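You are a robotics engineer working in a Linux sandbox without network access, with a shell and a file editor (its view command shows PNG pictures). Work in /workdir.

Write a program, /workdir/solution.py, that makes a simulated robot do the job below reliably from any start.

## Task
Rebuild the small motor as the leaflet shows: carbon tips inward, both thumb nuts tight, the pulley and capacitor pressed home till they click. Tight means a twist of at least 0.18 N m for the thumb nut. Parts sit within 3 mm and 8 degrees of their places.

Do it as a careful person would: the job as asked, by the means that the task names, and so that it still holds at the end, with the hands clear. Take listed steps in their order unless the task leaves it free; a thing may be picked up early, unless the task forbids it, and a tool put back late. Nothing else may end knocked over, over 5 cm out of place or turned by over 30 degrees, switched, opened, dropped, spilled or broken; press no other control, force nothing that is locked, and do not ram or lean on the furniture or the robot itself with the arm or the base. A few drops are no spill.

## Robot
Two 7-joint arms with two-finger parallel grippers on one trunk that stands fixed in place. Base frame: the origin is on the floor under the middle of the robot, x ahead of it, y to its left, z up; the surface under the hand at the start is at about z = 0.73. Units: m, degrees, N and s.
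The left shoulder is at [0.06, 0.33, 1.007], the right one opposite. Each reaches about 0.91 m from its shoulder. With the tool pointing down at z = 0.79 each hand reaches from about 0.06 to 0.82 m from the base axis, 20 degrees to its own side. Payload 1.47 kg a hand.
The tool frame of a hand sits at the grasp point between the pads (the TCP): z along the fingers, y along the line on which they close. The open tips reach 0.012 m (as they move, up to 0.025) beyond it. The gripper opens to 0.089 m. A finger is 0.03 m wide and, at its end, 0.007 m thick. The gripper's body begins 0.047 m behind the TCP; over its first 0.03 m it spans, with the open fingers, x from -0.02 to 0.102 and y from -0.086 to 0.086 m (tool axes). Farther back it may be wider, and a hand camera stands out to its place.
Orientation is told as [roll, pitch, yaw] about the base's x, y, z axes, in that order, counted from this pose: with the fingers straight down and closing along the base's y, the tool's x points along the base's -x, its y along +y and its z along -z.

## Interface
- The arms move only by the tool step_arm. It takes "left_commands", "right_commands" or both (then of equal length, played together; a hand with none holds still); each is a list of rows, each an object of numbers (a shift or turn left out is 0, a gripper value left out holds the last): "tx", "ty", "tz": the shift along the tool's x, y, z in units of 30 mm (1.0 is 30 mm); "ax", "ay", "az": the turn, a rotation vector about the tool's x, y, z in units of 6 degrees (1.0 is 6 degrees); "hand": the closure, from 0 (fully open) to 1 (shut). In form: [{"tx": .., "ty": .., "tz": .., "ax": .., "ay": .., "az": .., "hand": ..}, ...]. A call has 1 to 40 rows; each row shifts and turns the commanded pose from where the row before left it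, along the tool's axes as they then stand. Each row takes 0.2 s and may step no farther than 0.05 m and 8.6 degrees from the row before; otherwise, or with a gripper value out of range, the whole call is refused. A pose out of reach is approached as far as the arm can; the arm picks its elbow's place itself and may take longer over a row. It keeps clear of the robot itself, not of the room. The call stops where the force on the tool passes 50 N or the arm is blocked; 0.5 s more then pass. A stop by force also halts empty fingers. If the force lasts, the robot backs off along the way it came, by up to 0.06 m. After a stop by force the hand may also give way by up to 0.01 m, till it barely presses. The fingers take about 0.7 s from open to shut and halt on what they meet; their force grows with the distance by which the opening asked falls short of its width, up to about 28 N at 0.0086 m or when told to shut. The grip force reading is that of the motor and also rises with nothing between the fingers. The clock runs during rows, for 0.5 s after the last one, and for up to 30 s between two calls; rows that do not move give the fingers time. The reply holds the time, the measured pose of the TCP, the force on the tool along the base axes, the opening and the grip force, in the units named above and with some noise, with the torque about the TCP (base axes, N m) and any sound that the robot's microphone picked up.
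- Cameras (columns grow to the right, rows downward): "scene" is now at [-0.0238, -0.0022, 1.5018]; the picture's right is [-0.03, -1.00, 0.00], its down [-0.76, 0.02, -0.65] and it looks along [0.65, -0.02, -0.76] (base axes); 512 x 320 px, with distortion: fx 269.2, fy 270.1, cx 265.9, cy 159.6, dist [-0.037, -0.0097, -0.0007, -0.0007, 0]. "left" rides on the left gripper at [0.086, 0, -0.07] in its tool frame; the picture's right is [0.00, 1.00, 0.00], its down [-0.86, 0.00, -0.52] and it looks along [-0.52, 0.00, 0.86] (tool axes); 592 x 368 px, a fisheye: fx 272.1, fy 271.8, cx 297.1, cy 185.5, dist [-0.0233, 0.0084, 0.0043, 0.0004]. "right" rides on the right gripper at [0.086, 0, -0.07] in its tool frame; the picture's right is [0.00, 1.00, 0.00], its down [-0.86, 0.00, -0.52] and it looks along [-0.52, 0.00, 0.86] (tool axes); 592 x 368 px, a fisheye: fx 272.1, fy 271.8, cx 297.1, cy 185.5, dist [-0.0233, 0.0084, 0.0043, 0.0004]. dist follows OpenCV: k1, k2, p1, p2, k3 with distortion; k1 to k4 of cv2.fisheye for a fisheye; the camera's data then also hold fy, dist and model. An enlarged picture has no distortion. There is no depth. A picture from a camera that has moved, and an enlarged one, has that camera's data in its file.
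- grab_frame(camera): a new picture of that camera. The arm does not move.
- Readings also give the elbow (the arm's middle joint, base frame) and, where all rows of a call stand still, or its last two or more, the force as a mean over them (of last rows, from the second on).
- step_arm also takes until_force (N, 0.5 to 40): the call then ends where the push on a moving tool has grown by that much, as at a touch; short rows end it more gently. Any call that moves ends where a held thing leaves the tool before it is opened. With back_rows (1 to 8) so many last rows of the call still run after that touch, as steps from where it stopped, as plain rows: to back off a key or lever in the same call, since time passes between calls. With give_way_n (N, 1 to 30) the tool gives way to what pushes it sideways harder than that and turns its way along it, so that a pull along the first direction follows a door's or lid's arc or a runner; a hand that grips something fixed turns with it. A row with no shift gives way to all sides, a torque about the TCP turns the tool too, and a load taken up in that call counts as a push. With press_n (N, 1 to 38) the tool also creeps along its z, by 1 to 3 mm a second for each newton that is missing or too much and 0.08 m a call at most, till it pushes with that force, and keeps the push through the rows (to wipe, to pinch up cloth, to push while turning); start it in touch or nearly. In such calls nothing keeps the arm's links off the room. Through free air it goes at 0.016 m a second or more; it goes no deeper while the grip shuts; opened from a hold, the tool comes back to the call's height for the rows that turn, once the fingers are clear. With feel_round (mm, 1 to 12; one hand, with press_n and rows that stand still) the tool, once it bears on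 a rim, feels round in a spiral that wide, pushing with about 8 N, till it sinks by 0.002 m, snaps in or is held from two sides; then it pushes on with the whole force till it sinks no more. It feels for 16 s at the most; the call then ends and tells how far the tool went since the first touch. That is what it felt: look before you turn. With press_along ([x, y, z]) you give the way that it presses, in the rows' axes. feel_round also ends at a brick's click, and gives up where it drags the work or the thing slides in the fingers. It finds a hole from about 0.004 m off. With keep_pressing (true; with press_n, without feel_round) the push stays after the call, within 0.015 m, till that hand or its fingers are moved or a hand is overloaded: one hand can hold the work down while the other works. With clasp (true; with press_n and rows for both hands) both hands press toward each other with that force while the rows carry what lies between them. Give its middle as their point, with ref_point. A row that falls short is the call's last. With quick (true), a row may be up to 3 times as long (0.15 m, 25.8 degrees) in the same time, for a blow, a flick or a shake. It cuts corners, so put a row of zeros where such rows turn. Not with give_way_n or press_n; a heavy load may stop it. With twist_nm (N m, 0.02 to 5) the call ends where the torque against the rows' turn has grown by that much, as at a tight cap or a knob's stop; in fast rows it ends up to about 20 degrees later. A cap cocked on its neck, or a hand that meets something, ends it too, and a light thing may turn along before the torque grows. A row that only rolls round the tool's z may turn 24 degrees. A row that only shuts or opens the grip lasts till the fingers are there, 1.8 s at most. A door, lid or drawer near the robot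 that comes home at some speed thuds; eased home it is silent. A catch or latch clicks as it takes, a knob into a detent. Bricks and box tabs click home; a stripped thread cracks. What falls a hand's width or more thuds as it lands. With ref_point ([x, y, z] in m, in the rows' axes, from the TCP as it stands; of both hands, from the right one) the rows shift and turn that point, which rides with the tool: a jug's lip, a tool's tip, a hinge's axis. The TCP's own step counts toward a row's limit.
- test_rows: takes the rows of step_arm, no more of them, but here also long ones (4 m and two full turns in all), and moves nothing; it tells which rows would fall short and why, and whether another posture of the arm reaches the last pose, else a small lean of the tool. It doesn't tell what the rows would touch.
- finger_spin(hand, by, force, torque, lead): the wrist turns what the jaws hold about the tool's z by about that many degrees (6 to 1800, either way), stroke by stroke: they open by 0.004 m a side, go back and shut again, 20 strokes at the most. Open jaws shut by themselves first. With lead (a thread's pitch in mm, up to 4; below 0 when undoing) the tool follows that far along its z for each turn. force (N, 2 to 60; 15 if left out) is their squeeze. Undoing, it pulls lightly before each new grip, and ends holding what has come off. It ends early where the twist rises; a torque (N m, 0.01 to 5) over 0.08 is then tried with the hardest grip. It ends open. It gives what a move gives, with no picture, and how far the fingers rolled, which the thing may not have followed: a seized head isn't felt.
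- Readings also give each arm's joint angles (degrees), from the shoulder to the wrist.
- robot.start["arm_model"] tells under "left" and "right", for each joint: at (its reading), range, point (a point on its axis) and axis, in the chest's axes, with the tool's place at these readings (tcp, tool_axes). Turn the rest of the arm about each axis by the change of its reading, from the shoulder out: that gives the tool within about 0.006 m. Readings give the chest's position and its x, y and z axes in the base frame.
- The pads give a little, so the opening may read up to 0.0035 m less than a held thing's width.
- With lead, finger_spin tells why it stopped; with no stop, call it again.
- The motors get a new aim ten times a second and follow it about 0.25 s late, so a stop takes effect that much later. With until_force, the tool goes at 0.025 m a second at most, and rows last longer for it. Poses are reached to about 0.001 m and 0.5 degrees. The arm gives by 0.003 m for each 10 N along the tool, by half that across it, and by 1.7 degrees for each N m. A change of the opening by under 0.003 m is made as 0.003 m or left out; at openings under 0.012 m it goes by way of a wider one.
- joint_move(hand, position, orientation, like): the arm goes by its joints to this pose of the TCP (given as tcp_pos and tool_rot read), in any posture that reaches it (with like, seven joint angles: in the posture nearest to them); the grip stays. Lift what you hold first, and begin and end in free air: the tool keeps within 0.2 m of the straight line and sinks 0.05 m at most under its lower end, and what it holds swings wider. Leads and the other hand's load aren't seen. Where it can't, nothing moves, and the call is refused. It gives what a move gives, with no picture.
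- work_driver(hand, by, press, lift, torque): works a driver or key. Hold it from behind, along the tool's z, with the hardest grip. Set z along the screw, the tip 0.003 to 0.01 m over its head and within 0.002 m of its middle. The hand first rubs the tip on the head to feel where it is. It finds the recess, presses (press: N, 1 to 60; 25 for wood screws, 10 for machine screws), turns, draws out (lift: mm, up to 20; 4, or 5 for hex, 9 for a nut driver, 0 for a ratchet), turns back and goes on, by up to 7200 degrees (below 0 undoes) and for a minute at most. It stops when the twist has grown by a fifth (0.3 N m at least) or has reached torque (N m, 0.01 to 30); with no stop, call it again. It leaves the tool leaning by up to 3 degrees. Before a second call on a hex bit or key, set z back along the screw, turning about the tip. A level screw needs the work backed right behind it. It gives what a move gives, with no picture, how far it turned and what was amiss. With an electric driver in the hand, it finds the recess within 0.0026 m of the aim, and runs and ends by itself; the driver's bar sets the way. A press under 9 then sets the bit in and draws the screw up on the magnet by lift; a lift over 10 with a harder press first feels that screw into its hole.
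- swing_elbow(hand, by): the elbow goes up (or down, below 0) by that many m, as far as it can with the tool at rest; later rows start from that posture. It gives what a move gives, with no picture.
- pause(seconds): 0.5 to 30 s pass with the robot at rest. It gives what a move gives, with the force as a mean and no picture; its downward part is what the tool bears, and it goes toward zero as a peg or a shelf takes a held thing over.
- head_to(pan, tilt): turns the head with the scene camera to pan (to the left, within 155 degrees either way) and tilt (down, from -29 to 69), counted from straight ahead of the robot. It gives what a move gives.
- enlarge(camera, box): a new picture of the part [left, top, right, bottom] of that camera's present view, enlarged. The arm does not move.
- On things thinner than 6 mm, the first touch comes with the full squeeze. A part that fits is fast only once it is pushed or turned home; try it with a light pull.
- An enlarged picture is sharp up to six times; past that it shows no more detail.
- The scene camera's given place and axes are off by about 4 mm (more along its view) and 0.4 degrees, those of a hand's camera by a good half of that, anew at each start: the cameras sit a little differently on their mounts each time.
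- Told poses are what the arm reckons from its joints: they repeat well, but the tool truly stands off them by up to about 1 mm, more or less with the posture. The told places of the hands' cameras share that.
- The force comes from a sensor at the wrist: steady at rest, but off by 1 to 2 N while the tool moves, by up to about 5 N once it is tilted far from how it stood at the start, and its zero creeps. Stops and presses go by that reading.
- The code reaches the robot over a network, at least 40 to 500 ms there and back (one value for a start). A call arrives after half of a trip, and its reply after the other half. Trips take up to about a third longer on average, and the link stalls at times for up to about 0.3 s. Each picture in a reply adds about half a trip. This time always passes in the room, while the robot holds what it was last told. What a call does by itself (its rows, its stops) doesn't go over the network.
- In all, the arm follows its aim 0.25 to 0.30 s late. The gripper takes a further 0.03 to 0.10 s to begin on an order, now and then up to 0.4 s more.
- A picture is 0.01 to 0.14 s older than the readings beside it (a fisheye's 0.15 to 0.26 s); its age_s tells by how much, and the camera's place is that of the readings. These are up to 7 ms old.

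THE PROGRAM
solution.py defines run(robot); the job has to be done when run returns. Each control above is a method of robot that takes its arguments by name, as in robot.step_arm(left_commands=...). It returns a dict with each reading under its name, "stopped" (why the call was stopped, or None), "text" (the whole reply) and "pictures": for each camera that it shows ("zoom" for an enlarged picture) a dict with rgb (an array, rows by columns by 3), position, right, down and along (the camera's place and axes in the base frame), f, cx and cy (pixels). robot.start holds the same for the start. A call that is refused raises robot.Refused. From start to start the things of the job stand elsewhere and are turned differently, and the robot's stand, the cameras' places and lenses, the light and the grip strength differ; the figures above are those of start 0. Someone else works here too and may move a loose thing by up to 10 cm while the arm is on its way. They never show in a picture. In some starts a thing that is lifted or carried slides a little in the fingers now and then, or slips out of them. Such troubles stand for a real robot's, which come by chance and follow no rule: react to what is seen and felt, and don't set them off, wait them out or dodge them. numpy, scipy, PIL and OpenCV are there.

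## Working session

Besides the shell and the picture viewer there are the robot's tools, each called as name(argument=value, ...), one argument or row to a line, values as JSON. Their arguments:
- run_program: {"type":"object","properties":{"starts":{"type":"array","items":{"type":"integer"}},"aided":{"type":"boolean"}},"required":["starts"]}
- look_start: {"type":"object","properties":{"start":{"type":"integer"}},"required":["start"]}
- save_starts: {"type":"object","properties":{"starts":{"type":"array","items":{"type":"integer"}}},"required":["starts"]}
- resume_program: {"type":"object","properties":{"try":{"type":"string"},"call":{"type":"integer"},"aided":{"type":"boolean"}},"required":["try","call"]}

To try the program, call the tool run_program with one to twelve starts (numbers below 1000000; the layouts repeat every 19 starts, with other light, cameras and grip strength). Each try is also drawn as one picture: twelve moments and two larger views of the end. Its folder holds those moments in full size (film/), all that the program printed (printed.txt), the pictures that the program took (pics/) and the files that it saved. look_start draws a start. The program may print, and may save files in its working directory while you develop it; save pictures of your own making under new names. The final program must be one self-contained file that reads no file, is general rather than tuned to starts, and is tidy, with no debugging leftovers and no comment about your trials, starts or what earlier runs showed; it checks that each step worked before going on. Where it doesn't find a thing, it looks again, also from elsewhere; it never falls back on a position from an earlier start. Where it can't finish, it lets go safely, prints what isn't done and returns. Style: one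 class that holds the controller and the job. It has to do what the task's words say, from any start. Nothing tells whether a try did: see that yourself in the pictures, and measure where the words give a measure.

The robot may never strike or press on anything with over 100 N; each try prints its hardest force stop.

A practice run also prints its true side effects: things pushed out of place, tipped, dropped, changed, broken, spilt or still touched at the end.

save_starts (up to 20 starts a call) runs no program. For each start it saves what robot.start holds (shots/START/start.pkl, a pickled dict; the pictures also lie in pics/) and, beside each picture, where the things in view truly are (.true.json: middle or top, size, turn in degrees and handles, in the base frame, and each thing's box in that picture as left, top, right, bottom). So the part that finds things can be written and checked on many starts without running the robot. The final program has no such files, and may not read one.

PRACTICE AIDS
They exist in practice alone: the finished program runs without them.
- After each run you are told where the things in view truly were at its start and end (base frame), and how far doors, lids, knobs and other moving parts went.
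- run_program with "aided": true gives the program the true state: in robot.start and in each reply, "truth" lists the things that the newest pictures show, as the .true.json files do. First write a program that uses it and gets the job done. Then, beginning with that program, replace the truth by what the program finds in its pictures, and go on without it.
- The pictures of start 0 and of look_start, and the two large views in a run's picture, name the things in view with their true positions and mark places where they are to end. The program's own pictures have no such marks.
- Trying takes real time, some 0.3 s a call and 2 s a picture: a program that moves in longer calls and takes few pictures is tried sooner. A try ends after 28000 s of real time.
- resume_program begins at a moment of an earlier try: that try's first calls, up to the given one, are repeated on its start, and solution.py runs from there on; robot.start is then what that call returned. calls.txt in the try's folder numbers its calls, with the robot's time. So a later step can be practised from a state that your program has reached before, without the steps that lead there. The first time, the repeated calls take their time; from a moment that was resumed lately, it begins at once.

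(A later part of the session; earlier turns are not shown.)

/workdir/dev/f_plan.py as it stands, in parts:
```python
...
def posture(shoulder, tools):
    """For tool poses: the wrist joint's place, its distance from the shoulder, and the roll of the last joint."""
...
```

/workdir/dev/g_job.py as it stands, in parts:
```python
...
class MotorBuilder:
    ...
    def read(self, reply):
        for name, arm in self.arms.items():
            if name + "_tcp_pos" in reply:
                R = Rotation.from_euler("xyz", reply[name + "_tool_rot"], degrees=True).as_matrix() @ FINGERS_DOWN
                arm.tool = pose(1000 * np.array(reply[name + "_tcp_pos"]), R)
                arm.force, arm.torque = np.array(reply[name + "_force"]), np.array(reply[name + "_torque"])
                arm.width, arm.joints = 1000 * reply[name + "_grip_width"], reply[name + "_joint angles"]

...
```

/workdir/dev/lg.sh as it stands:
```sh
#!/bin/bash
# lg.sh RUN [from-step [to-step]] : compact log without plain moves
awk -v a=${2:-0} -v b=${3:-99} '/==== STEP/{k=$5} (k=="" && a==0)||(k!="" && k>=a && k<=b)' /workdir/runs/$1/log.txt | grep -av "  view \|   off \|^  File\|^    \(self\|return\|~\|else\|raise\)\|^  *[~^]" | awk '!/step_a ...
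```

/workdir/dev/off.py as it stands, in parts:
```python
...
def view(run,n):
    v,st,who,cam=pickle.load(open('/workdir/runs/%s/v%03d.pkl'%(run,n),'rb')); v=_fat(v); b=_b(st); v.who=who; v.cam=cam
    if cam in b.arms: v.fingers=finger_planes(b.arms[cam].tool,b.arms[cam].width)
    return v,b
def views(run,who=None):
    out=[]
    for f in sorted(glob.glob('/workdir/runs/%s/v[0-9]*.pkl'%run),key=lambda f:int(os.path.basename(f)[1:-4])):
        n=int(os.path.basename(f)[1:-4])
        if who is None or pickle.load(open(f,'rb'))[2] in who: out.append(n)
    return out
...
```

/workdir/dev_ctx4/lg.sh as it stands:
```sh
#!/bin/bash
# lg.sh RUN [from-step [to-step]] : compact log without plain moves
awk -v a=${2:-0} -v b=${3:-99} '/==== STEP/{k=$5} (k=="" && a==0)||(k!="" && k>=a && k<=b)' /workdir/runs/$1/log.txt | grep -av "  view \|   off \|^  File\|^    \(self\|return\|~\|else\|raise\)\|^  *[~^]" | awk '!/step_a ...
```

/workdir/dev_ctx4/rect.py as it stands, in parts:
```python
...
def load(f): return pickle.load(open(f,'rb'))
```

```bash
cd /workdir && sed -i 's/| grep -av "  view /| grep -av "fit fit_base\\|fit sits_at\\|joint_ \\|  view /' dev/lg.sh && cat dev/lg.sh | tail -1 | cut -c1-250; W=170 dev/lg.sh 020_start1 6 19
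```

```text
awk -v a=${2:-0} -v b=${3:-99} '/==== STEP/{k=$5} (k=="" && a==0)||(k!="" && k>=a && k<=b)' /workdir/runs/$1/log.txt | grep -av "fit fit_base\|fit sits_at\|joint_ \|  view \|   off \|^  File\|^    \(self\|return\|~\|else\|raise\)\|^  *[~^]" | awk '!/
[201 558] ==== STEP 6 stator call 201 
[205 571] note stator sc1.14 [753.3 333.9 762. ] z[0. 0. 1.] ERR[0.3 0.9 0. ] tilt 0.0/0
[207 577] note stator sc1.20 [753.9 333.9 762. ] z[0. -0. 1.] ERR[0.9 0.9 0. ] tilt 0.0/0
[207 577] plan stator 1.2 left w 58 [-25. 0. 47.] yaw-209 lean30 roll0 c0.4 l0.0 | yaw-270 lean30 roll0 c0.5 l0.0 
[209 581] step_a l 9 {'until_force': 6} [733. 346.6 785.5] F [0.3 0.4 -0.5]  w67.2 j16,-60
[213 586] held sup0.96 sc1.17
[213 586] sight stator [-0.3 -0.6 0. ] [-0.1 -0.2 -0.2] ERR[1.2 0.9 -0.1] tilt 0.3/1
[218 597] step_a l 24 {'until_force': 6} [655.4 -25.2 830.7] F [-0.7 -0.3 -1. ]  w58.0 j28,-76
[218 597] SHORT 0.5 gate 73.6 end -2.0 dF [-0.8 -0.6 5.6]
[221 601] SITS True
[221 601] ==== STEP 7 rotor call 221 
[224 614] locate sc0.88 sup0.69
[224 614] note rotor sc0.88 [722.3 -475.2 800. ] z[-0. -0.03 1. ] ERR[0.3 -1.2 -0. ] tilt 1.5/0
[226 619] note rotor sc0.99 [720.4 -474.7 799.6] z[-0. -0. 1.] ERR[-1.6 -0.7 -0.4] tilt 0.0/0
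[226 619] plan rotor 0.2 right w 10 [5. 0. 136.] yaw-198 lean15 roll-0 c0.1 l0.0 | yaw-150 lean15 roll-0 c0.1 l0.0 
[228 624] step_a r 10 {'until_force': 6} [715.4 -473.1 864.5] F [-0.7 0. -0.1]  w17.9 j21,18
[232 630] held sup0.64 sc0.86
[232 630] sight rotor [1.6 -0.4 0.6] [-0.1 -0.1 -0. ] ERR[-1.1 -1. -0.2] tilt 0.2/1
[236 641] step_a r 22 {'until_force': 6} [648. -55. 880.4] F [-0.6 -0.3 1.1]  w9.9 j35,10
[236 641] SHORT 0.7 gate 24.0 end -2.0 dF [0.3 -0.1 4.4]
[239 645] SITS True
[239 645] ==== STEP 8 sleeve call 239 
[242 655] note sleeve sc1.21 [489.9 191.7 745. ] z[-0. -0. 1.] ERR[1.9 1.7 -0. ] tilt 0.0/0
[244 660] note sleeve sc1.17 [489.7 190.9 745. ] z[-0. 0. 1.] ERR[1.7 0.9 -0. ] tilt 0.0/0
[244 660] plan sleeve 1.0 left w 14 [5. 0. 33.] yaw-194 lean15 roll-0 c0.1 l0.0 | yaw-210 lean15 roll0 c0.6 l0.0 
[246 666] step_a l 9 {'until_force': 6} [484.8 192. 763.1] F [0. 0.5 -0.1]  w22.8 j20,36
[250 670] held sup1.00 sc1.20
[250 670] sight sleeve [-0.4 -0.7 0.2] [0. 0.7 0. ] ERR[0.8 0.7 -0.4] tilt 0.6/0
[253 678] step_a l 20 {'until_force': 6} [652.3 -7.5 852.2] F [-0.6 0.9 2.6]  w14.0 j33,17
[253 678] SHORT 0.5 gate 49.6 end -2.0 dF [-0.6 0.7 2.8]
[256 681] SITS True
[256 681] ==== STEP 9 sleeve call 256 
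[258 686] note sleeve sc1.16 [693.9 66.7 745. ] z[0. 0. 1.] ERR[1.9 1.7 -0. ] tilt 0.0/0
[260 693] note sleeve sc0.99 [692.8 65.8 745. ] z[0. -0. 1.] ERR[0.8 0.8 -0. ] tilt 0.0/0
[260 693] plan sleeve 2.0 left w 14 [0. 0. 35.] yaw86 lean30 roll0 c0.6 l0.0 | yaw-165 lean30 roll0 c1.1 l0.0 
[262 698] step_a l 9 {'until_force': 6} [692.3 65.7 764.9] F [0.1 0.1 -0.4]  w22.8 j54,-72
[266 707] held sup0.89 sc0.95
[266 707] sight sleeve [0.7 -0.8 0.7] [0.1 0.3 0.1] ERR[1.4 0.8 -0. ] tilt 0.4/1
[270 715] step_a l 20 {'until_force': 6} [655.6 -90.5 853.9] F [-0.8 1.5 2.8]  w13.6 j16,82
[270 715] SHORT 1.1 gate 49.6 end -2.0 dF [-0.8 1.2 3. ]
[273 718] SITS True
[273 718] ==== STEP 10 fan call 273 
[276 729] note fan sc1.17 [729.8 -385.7 748.5] z[0. 0. 1.] ERR[-0.2 -0.7 0.5] tilt 0.0/0
[278 736] note fan sc1.06 [728.4 -385.7 748.5] z[0. 0. 1.] ERR[-1.6 -0.7 0.5] tilt 0.0/0
[278 736] plan fan 0.9 right w 54 [-1. 0. 23.] yaw-180 lean15 roll0 c0.1 l0.0 | yaw-105 lean15 roll-0 c0.2 l0.0 
[280 740] step_a r 9 {'until_force': 6} [729.7 -385.3 766.1] F [-0.6 -0.5 -0.1]  w63.3 j34,19
[284 745] held sup0.95 sc1.18
[284 745] sight fan [0.9 -1.1 0.4] [-0.1 -0.2 0.2] ERR[-1.2 -0.9 -0. ] tilt 0.2/0
[289 755] step_a r 19 {'until_force': 6} [655.4 -50.2 857.3] F [-1.2 -0.9 3.2]  w54.1 j58,-33
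[289 755] SHORT 0.3 gate 51.7 end -2.0 dF [-0.4 -0.6 3.6]
[292 758] SITS True
[292 758] ==== STEP 11 bracket call 292 
[296 773] note bracket sc1.18 [627.3 -300.5 752.9] z[0.03 -0. 1. ] ERR[-1.7 1.5 -2.1] tilt 1.7/2
[298 778] note bracket sc1.14 [627.6 -302.6 755. ] z[0.03 -0. 1. ] ERR[-1.4 -0.6 0. ] tilt 1.6/2
[298 778] plan bracket 0.4 right w 44 [5. 0. 24.] yaw-206 lean14 roll1 c0.1 l0.0 | yaw-90 lean15 roll-0 c0.3 l0.0 
[300 782] step_a r 9 {'until_force': 6} [623.4 -300.6 772.1] F [-0.5 -0.3 0.1]  w52.9 j25,61
[304 789] held sup0.77 sc1.07
[304 789] sight bracket [0.9 -1.1 0.2] [-0.1 0.2 -0.4] ERR[-1.4 -0.7 -0.1] tilt 0.0/0
[308 797] step_a r 14 {'until_force': 6} [655.7 -56.3 872.9] F [-1.4 -1.3 3.4]  w43.9 j56,-52
[308 797] SHORT 0.4 gate 19.6 end -2.0 dF [-0.7 -0.7 4.1]
[311 800] SITS True
[311 800] ==== STEP 12 washer call 311 
[315 813] note washer sc1.22 [590.1 -329.3 740.3] z[0. -0. 1.] ERR[-2.9 5.7 -7.7] tilt 0.0/0
[315 813] spots [516. -54. 730.] [656. -544. 730.] [696. 246. 739.]
[315 813] !!!! SETBACK no way shows to take the washer
[315 813] ==== STEP 12 washer call 315 recover
[322 817] PARTS 6s pulley 1.17 [600 -433 748] up1.0; nut 1.09 [546 -336 747] up1.0; capacitor 1.05 [816 256 742] up-0.0; washer 1.04 [598 -289 740] up1.0; nut 1.02 [516 -
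[322 817] ==== STEP 12 washer call 322 
[324 828] note washer sc1.24 [590.3 -285. 748.2] z[0. 0. 1.] ERR[-2.7 -0. 0.2] tilt 0.0/0
[326 834] note washer sc1.21 [591.5 -284.9 748.2] z[0. -0. 1.] ERR[-1.5 0.1 0.2] tilt 0.0/0
[328 837] note washer sc1.22 [591.4 -284.7 748.2] z[0. 0. 1.] ERR[-1.6 0.3 0.2] tilt 0.0/0
[328 837] plan washer 4.4 right w 20 [-4. 0. 24.] yaw-256 lean15 roll0 c0.8 l0.0 | yaw-120 lean15 roll-0 c2.0 l4.7 
[330 842] step_a r 9 {'until_force': 6} [591.9 -288.1 771.5] F [-0.3 -0.6 0. ]  w28.3 j5,106
[334 849] held sup0.96 sc1.20
[334 849] sight washer [-0.8 -0.7 -0.2] [-0.2 -3.1 -0.1] ERR[-0.8 -0.9 0.5] tilt 3.3/2
[337 855] step_a r 9 {'until_force': 6} [655.5 -9.1 886.2] F [-0.5 -0.9 0.4]  w18.9 j36,-26
[337 855] SHORT 4.6 gate 11.6 end 4.7 dF [0.3 -0.5 0.5]
[340 857] SITS True
[340 857] ==== STEP 13 washer call 340 
[342 862] note washer sc1.14 [591.7 -336.6 748.2] z[-0. 0. 1.] ERR[0.7 -0.6 0.2] tilt 0.0/0
[344 868] note washer sc1.18 [590.2 -335.8 748.2] z[-0. 0. 1.] ERR[-0.8 0.2 0.2] tilt 0.0/0
[346 871] note washer sc1.21 [590.1 -336. 748.2] z[0. -0. 1.] ERR[-0.9 -0. 0.2] tilt 0.0/0
[346 871] plan washer 3.1 right w 20 [0. 0. 21.] yaw-225 lean-0 roll-0 c0.6 l0.0 | yaw-90 lean-0 roll-0 c2.0 l4.6 
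[348 875] step_a r 9 {'until_force': 6} [589.8 -335.9 768. ] F [-0.6 -0.2 0.1]  w28.8 j10,49
[352 882] held sup0.95 sc1.15
[352 882] sight washer [0.2 -1. 0.1] [-0.5 0.5 -0. ] ERR[-1.1 -0.9 0.2] tilt 0.8/2
[356 888] step_a r 9 {'until_force': 6} [655.6 -91.9 882.3] F [-0.5 -0.3 0. ]  w20.0 j32,-56
[356 888] SHORT 4.6 gate 11.6 end 4.6 dF [0.2 0.2 0.2]
[359 891] SITS True
[359 891] ==== STEP 14 bearing call 359 
[361 897] note bearing sc0.97 [516. -388.1 743.7] z[0. -0. 1.] ERR[-0. -0.1 0.7] tilt 0.0/0
[363 902] note bearing sc1.19 [514.9 -388.3 743.7] z[0. -0. 1.] ERR[-1.1 -0.3 0.7] tilt 0.0/0
[363 902] plan bearing 2.9 right w 30 [10. 0. 27.] yaw-195 lean-0 roll-0 c0.0 l0.0 | yaw-165 lean-0 roll0 c1.1 l3.2 
[365 906] step_a r 9 {'until_force': 6} [504.8 -386.2 767. ] F [-0.5 -0.4 0.2]  w38.9 j-0,8
[369 911] held sup0.87 sc1.08
[369 911] sight bearing [-0.5 -0.2 -0.1] [-0.2 -0.3 0. ] ERR[-0.8 -0.5 0.2] tilt 0.5/0
[374 920] step_a r 15 {'until_force': 6} [645.2 -53.3 887.3] F [-0.6 -0.6 -0.7]  w29.7 j15,15
[374 920] SHORT 3.0 gate 29.0 end 3.2 dF [-0.1 0.2 -0.4]
[377 922] SITS True
[377 922] ==== STEP 15 nut call 377 
[379 930] note nut sc1.03 [542.5 -336.3 747.1] z[-0. 0. 1.] ERR[-2.5 -0.3 0.1] tilt 0.0/0
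[381 935] note nut sc1.05 [543.6 -336.6 747.1] z[-0. 0. 1.] ERR[-1.4 -0.6 0.1] tilt 0.0/0
[381 935] plan nut 3.1 right w 25.6 [0. 0. 34.] yaw-180 lean0 roll0 c0.0 l0.0 | yaw-135 lean-0 roll-0 c1.3 l0.0 
[383 940] step_a r 9 {'until_force': 6} [543.3 -337. 772.7] F [-0.8 -0.3 0. ]  w34.7 j4,1
[385 944] step_a r 16 [605.6 -129.7 934.7] F [-0.8 -0.3 -0.1]  w15.6 j14,-8 heard: thud stopped in row 11 (right hand): the held thing left the tool; the commanded pose i
[385 944] !!!! SETBACK the right hand does not get where it should
[385 944] ==== STEP 15 nut call 385 recover
[392 948] PARTS 5s pulley 1.17 [606 -438 740] up1.0; capacitor 1.03 [816 256 742] up-0.0; nut 1.02 [514 -234 747] up1.0; nut 1.00 [588 -187 747] up1.0;
[392 948] ==== STEP 15 nut call 392 
[394 959] note nut sc1.05 [512.4 -233.4 747.1] z[0. 0. 1.] ERR[-2.6 -0.4 0.1] tilt 0.0/0
[396 965] note nut sc1.12 [513.7 -233.8 747.1] z[-0. -0. 1.] ERR[-1.3 -0.8 0.1] tilt 0.0/0
[396 965] plan nut 3.1 right w 25.6 [0. 0. 34.] yaw-165 lean0 roll0 c0.0 l0.0 | yaw-135 lean-0 roll-0 c1.3 l0.0 
[398 969] step_a r 9 {'until_force': 6} [513.7 -233.6 772.9] F [-0.7 -0.2 0.1]  w34.7 j4,-2
[402 974] held sup0.88 sc1.12
[402 974] sight nut [0.3 -0.4 -0.2] [0.2 1.6 -0. ] ERR[-1. -1.2 0.6] tilt 1.6/0
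[406 981] step_a r 12 {'until_force': 6} [655. -10.9 899.1] F [0. -0.7 0. ]  w26.0 j11,-13 stopped in row 11 (right hand): FORCE
[406 981] SHORT 7.0 gate 9.6 end -2.0 dF [0.9 0. 0.5]
[407 1044] finger r 0 {'by': 1800, 'force': 15, 'torque': 0.3, 'lead': 1.0} [656.4 -9.9 896.5] F [-0.2 -0.3 -0.1]  w39.1 j-19,157 fingers rolled: 1080.0 strokes: 7 1080.0
[410 1107] finger r 0 {'by': 1800, 'force': 15, 'torque': 0.3, 'lead': 1.0} [655. -10.8 892.6] F [-0.6 -0.2 0. ]  w38.0 j-19,156 fingers rolled: 900.0 strokes: 6 900.0
[413 1152] finger r 0 {'by': 1800, 'force': 15, 'torque': 0.3, 'lead': 1.0} [655.3 -9.6 893.7] F [-0.4 -0.5 -0.4]  w38.0 j19,-57 fingers rolled: 237.0 strokes: 5 stopped:
[415 1154] ==== STEP 16 nut call 415 
[417 1161] note nut sc1.11 [588.9 -186.4 747.1] z[-0. 0. 1.] ERR[-0.1 -0.4 0.1] tilt 0.0/0
[419 1167] note nut sc1.04 [587.9 -187. 747.1] z[-0. 0. 1.] ERR[-1.1 -1. 0.1] tilt 0.0/0
[419 1167] plan nut 1.8 right w 25.6 [0. 0. 34.] yaw-154 lean0 roll0 c0.0 l0.0 | yaw-134 lean-0 roll-0 c0.1 l0.0 
[421 1172] step_a r 9 {'until_force': 6} [588.3 -187. 773. ] F [-0.9 -0.4 0.2]  w34.0 j5,-9
[425 1176] held sup0.90 sc1.13
[425 1176] sight nut [0.6 -0.3 -0. ] [-0.3 1.9 0. ] ERR[-0.4 -1.1 0.1] tilt 2.0/0
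[430 1183] step_a r 12 {'until_force': 6} [654.8 -90.8 899.3] F [-0.2 -0.6 0. ]  w25.3 j10,-20 stopped in row 7 (right hand): FORCE
[430 1183] SHORT 6.9 gate 9.6 end -2.0 dF [0.3 0.2 0.1]
[431 1246] finger r 0 {'by': 1800, 'force': 15, 'torque': 0.3, 'lead': 1.0} [656.2 -90.1 896.8] F [-0.5 -0.5 -0.1]  w38.0 j-22,159 fingers rolled: 1090.0 strokes: 7 1090.
[434 1309] finger r 0 {'by': 1800, 'force': 15, 'torque': 0.3, 'lead': 1.0} [654.8 -90.8 891.7] F [-0.4 -0.1 0.1]  w38.0 j-22,159 fingers rolled: 900.0 strokes: 6 900.0
[439 1346] finger r 0 {'by': 1800, 'force': 15, 'torque': 0.3, 'lead': 1.0} [655.1 -90.6 894. ] F [-0.3 -0.3 0.3]  w38.0 j5,19 fingers rolled: 204.0 strokes: 4 stopped: t
[441 1349] ==== STEP 17 capacitor call 441 
[445 1359] note capacitor sc1.22 [819.5 256.9 742.5] z[-0.86 -0.5 0. ] 
[447 1365] note capacitor sc1.21 [819.2 256.3 742.5] z[-0.86 -0.5 0. ] 
[447 1365] plan capacitor 2.9 left w 24 [-16. 0. 35.] yaw-150 lean60 roll0 c1.3 l0.0 | yaw15 lean-30 roll-0 c1.3 l0.0 
[449 1369] step_a l 9 {'until_force': 6} [806.9 249.5 758.3] F [0. 0.4 0.4]  w32.9 j-51,117
[453 1378] held sup0.90 sc1.14
[453 1378] sight capacitor [-0.6 0.9 -1. ] [0.2 -0.4 -0.1] 
[458 1387] step_a l 12 {'until_force': 6} [598.9 -110. 783.9] F [0.3 1. 0.8]  w24.8 j9,-88 stopped in row 10 (left hand): FORCE
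[458 1387] SHORT 6.5 gate 9.0 end -2.0 dF [0.4 0.4 0.7]
[459 1390] step_a l 10 {'press_n': 30, 'press_along': [0.49394186658423095, -0.009105163191949012, 0.8694472545465501]} [598.9 -110.5 776.6] F [-14.6 12.7 29.8]  w24.8 j8
[461 1394] ==== STEP 18 pulley call 461 
[464 1407] note pulley sc1.19 [595.7 -432. 749. ] z[0. 0. 1.] 
[466 1412] note pulley sc1.21 [596.6 -432.4 749.1] z[-0. -0. 1.] 
[466 1412] plan pulley 0.5 right w 30 [5. 0. 30.] yaw-187 lean15 roll-0 c0.1 l0.0 | yaw-105 lean15 roll-0 c0.2 l0.0 
[468 1417] step_a r 9 {'until_force': 6} [592.4 -431.8 768.9] F [-0.3 -0.5 0.8]  w39.1 j4,-4
[472 1423] held sup0.94 sc1.23
[472 1423] sight pulley [0.7 -1.2 0.2] [0.1 -0.1 0. ] 
[477 1431] step_a r 12 {'until_force': 6} [653.1 -56.2 900.9] F [-0.4 -0.5 4.4]  w27.6 j27,-51
[477 1431] SHORT 2.3 gate 16.5 end -2.0 dF [0.4 -0.6 4.1]
[478 1434] step_a r 10 {'press_n': 30, 'press_along': [-0.2603657481780021, -0.0015699882569033931, 0.9655087841716272]} [654.5 -54.2 890.4] F [-8.8 -3.1 29.3]  w27.6 j27
```

```bash
cd /workdir && grep -a "press_n\|stopped: t" runs/020_start1/log.txt | cut -c1-420 | sed 's/press_along[^}]*//'; W=190 dev/lg.sh 020_start18 0 19 | grep -av "PARTS" | head -90
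```

```text
[413 1152]   finger r 0 {'by': 1800, 'force': 15, 'torque': 0.3, 'lead': 1.0} [655.3  -9.6 893.7] F [-0.4 -0.5 -0.4] M [ 0.06 -0.06  0.  ] w38.0 j19,-57 fingers rolled: 237.0 strokes: 5 stopped: the twist at the wrist rose to the torque asked for 237.0
[439 1346]   finger r 0 {'by': 1800, 'force': 15, 'torque': 0.3, 'lead': 1.0} [655.1 -90.6 894. ] F [-0.3 -0.3  0.3] M [ 0.04 -0.06  0.  ] w38.0 j5,19 fingers rolled: 204.0 strokes: 4 stopped: the twist at the wrist rose to the torque asked for 204.0
[459 1390]   step_a l 10 {'press_n': 30, '} [ 598.9 -110.5  776.6] F [-14.6  12.7  29.8] M [ 0.32 -0.13  0.22] w24.8 j8,-85 heard: snap
[478 1434]   step_a r 10 {'press_n': 30, '} [654.5 -54.2 890.4] F [-8.8 -3.1 29.3] M [0.11 0.33 0.02] w27.6 j27,-52 heard: snap
[5 15] head_to {'pan': 0, 'tilt': 52} []
[18 52] MOUNT left [1.22 0.44 0.31] [-0.01 0.13 -0.36] base [704.9 149.4 743.3] z[0.002 0.001 1. ] yaw-90.3
[29 85] MOUNT right [-1.43 1.38 -3.11] [-0.07 0.15 -0.15] base [703.9 149.1 743.9] z[0.003 -0.001 1. ] yaw-90.2
[33 93] MOUNT head [0.45 8.2 -2.94] [-0.11 0. -0.14] left board [695. 408.2 739.2] z[-0.001 -0. 1. ] yaw-90.6 right board [696. -124.4 739.2] z[-0. 0.001 1. ] yaw-81.4 base [703.9 149.1 743.
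[33 93] ==== STEP 0 bearing call 33 
[35 126] note bearing sc1.11 [581.1 -42.5 743.7] z[0. 0. -1.] ERR[-0.9 0.5 0.7] tilt 180.0/0
[37 130] note bearing sc1.19 [582.4 -43.5 743.7] z[-0. -0. -1.] ERR[0.4 -0.5 0.7] tilt 180.0/0
[39 133] note bearing sc1.18 [582.5 -43.5 743.7] z[-0. 0. -1.] ERR[0.5 -0.5 0.7] tilt 180.0/0
[39 133] plan bearing 5.4 left w 30 [0. 0. 27.] yaw-186 lean-0 roll-0 c0.0 l0.0 | yaw90 lean-0 roll0 c3.9 l2.4 
[41 138] step_a l 9 {'until_force': 6} [582.5 -43.8 766.2] F [-0.2 0.6 0.2]  w38.8 j22,41
[45 144] held sup0.94 sc1.10
[45 144] sight bearing [-1.2 -0. -0. ] [-0. -0.7 -0. ] ERR[0.3 -1.3 0. ] tilt 179.2/0
[50 152] step_a l 5 {'until_force': 6} [706.6 148.3 785.5] F [-0.9 0.5 1.3]  w30.1 j33,-59 stopped in row 3 (left hand): FORCE
[50 152] SHORT 14.4 gate 4.0 end 2.4 dF [0.5 -0.9 -11.3]
[52 153] held sup0.89 sc0.94
[52 153] sight bearing [-1.1 -0. 0. ] [-0.1 -0.8 -0. ] ERR[-0.3 -0.8 0.4] tilt 178.4/2
[56 158] step_a l 5 {'until_force': 6} [706.1 148.8 785.3] F [-1. 0.3 0.7]  w30.1 j33,-60 stopped in row 2 (left hand): FORCE
[56 158] SHORT 14.1 gate 4.0 end 2.4 dF [3.7 0.8 -14.9]
[58 159] held sup0.90 sc0.96
[58 159] sight bearing [-0.7 0.2 0.2] [-0.1 -0.8 -0. ] ERR[-0.6 -1.3 0.3] tilt 179.0/1
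[62 164] step_a l 5 {'until_force': 6} [706.7 147.5 785.6] F [-0.9 0.3 0.5]  w30.1 j33,-60 stopped in row 2 (left hand): FORCE
[62 164] SHORT 14.3 gate 4.0 end 2.4 dF [-4.7 -0.5 -12.2]
[64 166] held sup0.87 sc0.93
[64 166] sight bearing [-1.1 -0.3 0. ] [-0.1 -0.9 0. ] ERR[0.6 -1.3 0.4] tilt 178.9/1
[68 170] step_a l 5 {'until_force': 6} [704.7 148.6 785.4] F [-0.2 0.3 0.7]  w30.1 j33,-60 stopped in row 2 (left hand): FORCE
[68 170] SHORT 14.2 gate 4.0 end 2.4 dF [-3. 0.3 -13.3]
[70 172] held sup0.86 sc0.92
[70 172] sight bearing [-1.2 0.1 0.1] [-0. -0.6 -0. ] ERR[0.1 -1.5 0.4] tilt 179.3/1
[74 176] step_a l 5 {'until_force': 6} [707.2 147.9 785.1] F [-0.5 0.1 0.7]  w30.1 j32,-60 stopped in row 2 (left hand): FORCE
[74 176] SHORT 13.9 gate 4.0 end 2.4 dF [5.1 -1.8 -13.1]
[76 178] held sup0.90 sc0.95
[76 178] sight bearing [-0.8 0. 0.1] [-0.1 -0.9 -0. ] ERR[-0.4 -1.6 0.1] tilt 178.6/1
[80 182] step_a l 5 {'until_force': 6} [705.9 149.8 785.4] F [-0.5 0.7 0.7]  w30.1 j32,-60 stopped in row 2 (left hand): FORCE
[80 182] SHORT 14.1 gate 4.0 end 2.4 dF [-3.1 6.7 -12.3]
[82 184] held sup0.86 sc0.90
[82 184] sight bearing [-1. -0.2 0.1] [-0. -0.7 0. ] ERR[0.3 -1.2 0.4] tilt 179.2/1
[86 189] step_a l 5 {'until_force': 6} [707.1 147.8 785.5] F [-0.2 0.4 0.9]  w30.1 j32,-60 stopped in row 3 (left hand): FORCE
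[86 189] SHORT 14.3 gate 4.0 end 2.4 dF [4.7 -8.5 -15.3]
[88 190] held sup0.88 sc0.95
[88 190] sight bearing [-1. 0. 0.] [-0. -0.8 -0. ] ERR[-0.3 -1. 0.3] tilt 178.9/1
[92 195] step_a l 5 {'until_force': 6} [706.7 148.1 785.2] F [-0.3 0.1 0.4]  w30.1 j32,-61 stopped in row 3 (left hand): FORCE
[92 195] SHORT 14.0 gate 4.0 end 2.4 dF [-5.2 2.7 -11.6]
[93 196] !!!! SETBACK the bearing does not go home
[93 196] ==== STEP 0 bearing call 93 recover
[93 196] spots [707. 642. 730.] [567. 152. 730.] [717. -358. 730.]
[95 205] step_a l 16 {'until_force': 4} [567.1 151.5 757.6] F [0.1 0.7 0.6]  w30.1 j23,18 stopped in row 16 (left hand): FORCE
[101 212] ==== STEP 0 bearing call 101 
[103 244] note bearing sc1.11 [565.9 153.7 734.4] z[-0. 0. 1.] ERR[-1.1 0.7 0.4] tilt 0.0/0
[105 249] note bearing sc1.33 [566. 152. 734.4] z[0. -0. 1.] ERR[-1. -1. 0.4] tilt 0.0/0
[105 249] plan bearing 7.0 left w 30 [8. 0. 31.] yaw-194 lean45 roll-0 c0.7 l0.0 | yaw-180 lean45 roll0 c2.6 l2.7 
[107 254] step_a l 9 {'until_force': 6} [559.1 153.8 760.5] F [0.1 0.6 0. ]  w38.8 j13,-12
[111 258] held sup0.96 sc1.16
[111 258] sight bearing [0. -0.5 0.2] [-0.1 -7.7 -0.2] ERR[-0.6 -0.1 -0.9] tilt 7.9/0
[114 262] held sup0.98 sc1.14
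[114 262] sight bearing [0.1 -0.6 0.3] [-0. -8.2 -0.1] ERR[-0.5 -0.9 -0.3] tilt 0.6/8
[119 270] step_a l 5 {'until_force': 6} [693.3 148.7 775.8] F [-0.1 1. 0.7]  w30.1 j8,-22
[119 270] SHORT 3.5 gate 4.0 end 2.9 dF [-0.3 0.8 1.2]
[122 274] SITS True
[122 274] ==== STEP 1 plate call 122 
[124 279] note plate sc1.02 [640.5 469.9 751.7] z[-0. 0. 1.] ERR[0.5 -0.1 0.7] tilt 0.0/0
[126 285] note plate sc1.00 [640.4 469.6 751.7] z[-0. -0. 1.] ERR[0.4 -0.4 0.7] tilt 0.0/0
[126 285] plan plate 1.1 left w 22 [0. 41. 26.] yaw-180 lean15 roll-0 c0.1 l0.0 | yaw-180 lean15 roll-0 c0.3 l0.0 
[128 290] step_a l 9 {'until_force': 6} [599.4 469.9 773.2] F [0.3 0.7 0.3]  w30.8 j52,-160
[132 295] held sup0.90 sc1.01
[132 295] sight plate [0.3 -0. -0.1] [-0.1 0.4 0.4] ERR[-0. -0.2 -0.1] tilt 0.4/0
[133 298] step_a l 1 [652. 150.4 901.8] F [0.2 0.5 -0.3]  w22.0 j64,-146 left hand out of reach, approached as far as the arm can: row 1 (row 1: the arm is stretched; short by 0.012 m and 0.
[133 298] !!!! SETBACK the left hand does not get where it should
[133 298] ==== STEP 1 plate call 133 recover
[133 298] spots [707. 642. 730.] [567. 152. 730.] [717. -358. 730.]
[134 300] step_a l 17 [650.8 149.8 911.4] F [0.1 0.4 -0.3]  w22.0 j77,-144 left hand out of reach, approached as far as the arm can: row 1 (row 1: the arm is stretched; short by 0.019 m and 
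[134 300] !!!! SETBACK the left hand does not get where it should
[134 300] ==== STEP 1 plate call 134 recover
[134 300] spots [707. 642. 730.] [567. 152. 730.] [717. -358. 730.]
[135 302] step_a l 17 [648.7 151. 920.4] F [-0.5 0.6 -0.6]  w22.0 j77,-145 left hand out of reach, approached as far as the arm can: row 1 (row 1: the arm is stretched; short by 0.01 m and 0
[135 302] !!!! SETBACK the left hand does not get where it should
[135 302] ==== STEP 1 plate call 135 recover
[135 302] spots [707. 642. 730.] [567. 152. 730.] [717. -358. 730.]
[136 306] step_a l 17 [662.8 400.7 931.3] F [-0.1 0. -0.6]  w22.0 j79,-141 left hand out of reach, approached as far as the arm can: row 8 (row 8: the arm is stretched; short by 0.02 m and 2
[136 306] !!!! SETBACK the left hand does not get where it should
[136 306] ==== STEP 1 plate call 136 recover
[136 306] spots [707. 642. 730.] [567. 152. 730.] [717. -358. 730.]
[137 308] step_a l 12 [661.7 410. 930.5] F [0.2 0.3 -0.4]  w22.0 j79,-141 left hand out of reach, approached as far as the arm can: row 2 (row 2: the arm is stretched; short by 0.021 m and 2
[137 308] !!!! SETBACK the left hand does not get where it should
[137 308] ==== STEP 1 plate call 137 recover
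[137 308] spots [707. 642. 730.] [567. 152. 730.] [717. -358. 730.]
[138 310] step_a l 12 [661.8 420.8 930.4] F [-0.1 0.5 -0.2]  w22.0 j85,-141 left hand out of reach, approached as far as the arm can: row 2 (row 2: joint 6 at its end (1 is at the shoulder);
[138 310] !!!! SETBACK the left hand does not get where it should
[138 310] ==== STEP 1 plate call 138 recover
[138 310] spots [707. 642. 730.] [567. 152. 730.] [717. -358. 730.]
[139 313] step_a l 11 [660.5 428.1 930.2] F [-0.1 0.4 -0.4]  w22.0 j87,-143 left hand out of reach, approached as far as the arm can: row 2 (row 2: joint 6 at its end (1 is at the shoulder);
```

```bash
cd /workdir && cat > /tmp/t7.py <<'E'
exec(open('/workdir/dev/off.py').read())
run=sys.argv[1]
for n in views(run):
    if not int(sys.argv[2])<=n<=int(sys.argv[3]): continue
    v,b=view(run,n)
    if v.cam in b.arms:
        a=b.arms[v.cam]; w,s,r=posture(a.shoulder,a.tool)
        print(n,v.cam[0],v.who[:8],a.tool[:3,3].round(),'z',a.tool[:3,2].round(2),'st%.0f r%.0f'%(s,r),np.round(a.joints).astype(int))
E
python /tmp/t7.py 020_start18 0 140; python /tmp/t7.py 020_start1 40 135; python - <<'E'
import pickle
s=pickle.load(open('/workdir/shots/0/start.pkl','rb'))
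import json
print(s['arm_model']['left'])
E
```

```text
8 l calibrat [687. 162. 921.] z [ 0.5  -0.13 -0.86] st465 r-0 [ -1  21  16 111 -15  18  11]
10 l calibrat [705. 141. 919.] z [ 0.09  0.33 -0.94] st621 r98 [ 27  48  -8  57 -15  78 100]
12 l calibrat [728. 180. 915.] z [-0.07 -0.04 -1.  ] st644 r41 [ 9 58  8 36 -3 89 43]
14 l calibrat [669. 215. 922.] z [ 0.35 -0.61 -0.71] st458 r-56 [-47  31  56 112  29  28 -85]
18 l calibrat [703. 140. 916.] z [-0.04 -0.16 -0.99] st614 r-92 [  1  47  22  61  -6  75 -87]
21 r calibrat [675. 127. 920.] z [ 0.41  0.31 -0.86] st580 r0 [ 22  44  21  76 -24  32  13]
23 r calibrat [614.  94. 919.] z [ 0.21 -0.27 -0.94] st645 r-98 [ 46  59  -4  36 -17  87  98]
25 r calibrat [627.  54. 915.] z [-0.09  0.01 -1.  ] st646 r-41 [29 60 12 34 -7 90 44]
27 r calibrat [692.  76. 922.] z [ 0.11  0.7  -0.7 ] st584 r51 [ -7  56  50  75   0  37 -63]
29 r calibrat [616.  98. 916.] z [-0.11  0.14 -0.98] st645 r93 [ 23  63  37  35 -22  87 -84]
35 l inspect [597. 170. 921.] z [ 0.5  -0.13 -0.86] st379 r2 [ -8   6  24 132 -12  12  11]
37 l close_up [581. -43. 804.] z [ 0. -0. -1.] st566 r14 [ 17  47  26  81 -22  58  26]
39 l close_up [583. -43. 802.] z [ 0. -0. -1.] st568 r29 [ 18  47  24  80 -20  57  40]
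44 l register [704. 174. 905.] z [-0.  0. -1.] st605 r-77 [ -7  48  36  64 -26  76 -64]
45 l close_up [704. 174. 905.] z [-0.  0. -1.] st605 r-77 [ -7  48  36  64 -26  76 -64]
52 l close_up [708. 148. 785.] z [ 0.03 -0.01 -1.  ] st590 r-74 [ -5  56  33  71 -32  60 -59]
58 l close_up [707. 149. 785.] z [ 0.01 -0.   -1.  ] st593 r-75 [ -5  57  33  70 -31  62 -60]
64 l close_up [708. 148. 785.] z [ 0.02 -0.01 -1.  ] st592 r-75 [ -5  56  33  70 -31  61 -60]
70 l close_up [706. 148. 785.] z [ 0.01 -0.01 -1.  ] st592 r-75 [ -5  56  33  70 -30  61 -60]
76 l close_up [708. 149. 785.] z [ 0.02 -0.   -1.  ] st593 r-75 [ -4  56  32  70 -31  61 -60]
82 l close_up [707. 150. 785.] z [ 0.01 -0.01 -1.  ] st592 r-75 [ -4  56  32  70 -30  61 -60]
88 l close_up [708. 148. 785.] z [ 0.02 -0.01 -1.  ] st593 r-75 [ -4  56  32  70 -30  61 -60]
103 l inspect [642. 352. 930.] z [ 0.44 -0.27 -0.86] st424 r-37 [-14  10   8 120  36  29 -65]
105 l close_up [558. 156. 795.] z [ 0.69 -0.17 -0.71] st313 r5 [ 12  28  14 145  18 -38 -12]
110 l register [672. 149. 908.] z [ 0.7  -0.01 -0.71] st418 r16 [ 25  30   6  97 116 -25 -98]
111 l close_up [672. 149. 908.] z [ 0.7  -0.01 -0.71] st418 r16 [ 25  30   6  97 116 -25 -98]
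113 l register [669. 149. 907.] z [ 0.79  0.   -0.61] st402 r15 [ 32  27   0 117  65 -27 -42]
114 l close_up [669. 149. 907.] z [ 0.79  0.   -0.61] st402 r15 [ 32  27   0 117  65 -27 -42]
122 l register [693. 149. 931.] z [ 0.8  -0.01 -0.6 ] st424 r13 [ 38  28  -8 109  77 -22 -55]
124 l inspect [661. 262. 931.] z [ 0.5   0.12 -0.86] st432 r22 [  -1   35   25   79  138  -47 -126]
126 l close_up [600. 470. 808.] z [ 0.26 -0.   -0.97] st423 r-16 [ -46   54   54   83  129  -52 -162]
131 l register [639. 150. 902.] z [ 0.26 -0.   -0.97] st486 r18 [   2   61   56   49  123  -75 -138]
132 l close_up [639. 150. 902.] z [ 0.26 -0.   -0.97] st486 r18 [   2   61   56   49  123  -75 -138]
41 r inspect [ 671. -132.  921.] z [ 0.5   0.15 -0.85] st457 r-2 [ -1  20  19 113 -20  18  17]
44 l close_up [640.  83. 805.] z [ 0.64 -0.3  -0.71] st410 r-2 [  8  36  20 124  17 -25 -25]
49 l register [620. -50. 909.] z [ 0.71  0.01 -0.7 ] st481 r35 [ 93  49 -62 107  27  14  30]
50 l close_up [620. -50. 909.] z [ 0.71  0.01 -0.7 ] st481 r35 [ 93  49 -62 107  27  14  30]
52 l register [619. -40. 907.] z [ 0.77 -0.2  -0.61] st440 r17 [ 79  37 -43 118  22 -12  14]
53 l close_up [619. -40. 907.] z [ 0.77 -0.2  -0.61] st440 r17 [ 79  37 -43 118  22 -12  14]
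59 l close_up [644. -47. 783.] z [ 0.77 -0.2  -0.6 ] st482 r16 [ 66  55 -30 108  22 -23  19]
65 l register [643. -46. 930.] z [ 0.77 -0.21 -0.6 ] st461 r15 [ 76  37 -43 112  22  -8  12]
67 l inspect [558. 483. 930.] z [ 0.52 -0.01 -0.86] st349 r-20 [ 45  -5 -63 138  21  16 -38]
71 l close_up [636. 266. 800.] z [ 0.  0. -1.] st505 r7 [-11  34  20 101 -15  48  16]
80 l inspect [560. 484. 931.] z [ 0.51 -0.01 -0.86] st353 r-20 [-19  -2   2 136  31  18 -45]
82 l close_up [636. 266. 799.] z [-0. -0. -1.] st505 r6 [ -3  33  11 101  -8  47  12]
91 l inspect [555.  63. 932.] z [ 0.52 -0.   -0.86] st399 r31 [-11   9  43 124 -47  30  67]
93 l close_up [544. 271. 805.] z [ 0.5  -0.   -0.87] st300 r8 [-15  15  13 136 -96   2  92]
99 l register [585. -49. 900.] z [ 0.5   0.01 -0.87] st489 r40 [  8  31  39 101 -59  44  79]
100 l close_up [585. -49. 900.] z [ 0.5   0.01 -0.87] st489 r40 [  8  31  39 101 -59  44  79]
108 l register [609. -49. 933.] z [ 0.5   0.01 -0.86] st513 r39 [  9  31  38  95 -54  47  74]
111 r inspect [510. -51. 920.] z [ 0.51 -0.04 -0.86] st376 r-42 [-64 -14  99 132 -16  23  56]
114 r close_up [560. 155. 802.] z [-0. -0. -1.] st623 r-48 [ 31  61  28  55 -26  69  58]
120 r register [683. -74. 906.] z [ 0.01  0.   -1.  ] st614 r67 [  0  52  43  60 -34  79 -53]
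121 r close_up [683. -74. 906.] z [ 0.01  0.   -1.  ] st614 r67 [  0  52  43  60 -34  79 -53]
129 r register [681. -49. 927.] z [ 0.   -0.05 -1.  ] st633 r65 [  9  56  40  47 -35  87 -53]
133 l inspect [571. 468. 933.] z [ 0.46 -0.22 -0.86] st386 r-47 [-18   2  -2 128  41  34 -77]
135 l close_up [525. 261. 808.] z [-0.23  0.12 -0.97] st461 r-16 [  1  23  10 112  -9  59 -10]
{'at': [40.21, -10.53, -12.8, 118.97, -2.43, 71.31, -151.63], 'range': [[-175.0, 175.0], [-116.0, 118.0], [-175.0, 175.0], [-3.0, 181.0], [-175.0, 175.0], [-95.0, 178.0], [-175.0, 175.0]], 'point': [[0.06, 0.33, 0.0], [0.06, 0.33, 0.0], [0.0191, 0.3646, 0.2881], [0.065, 0.341, 0.2974], [0.3739, 0.1778, 0.2611], [0.3739, 0.1778, 0.2611], [0.4407, 0.1416, 0.1641]], 'axis': [[0.0, 0.0, -1.0], [0.6455, 0.7637, 0.0], [0.1396, -0.118, -0.9832], [0.4631, 0.8854, -0.0405], [-0.8333, 0.4505, 0.3202], [0.4755, 0.8797, -0.0004], [0.0, 0.0005, 1.0]], 'slides': [False, False, False, False, False, False, False], 'tcp': [0.4407, 0.1415, 0.0143], 'tool_axes': [[-1.0, 0.0004, 0.0], [0.0004, 1.0, -0.0005], [0.0, -0.0005, -1.0]]}
```

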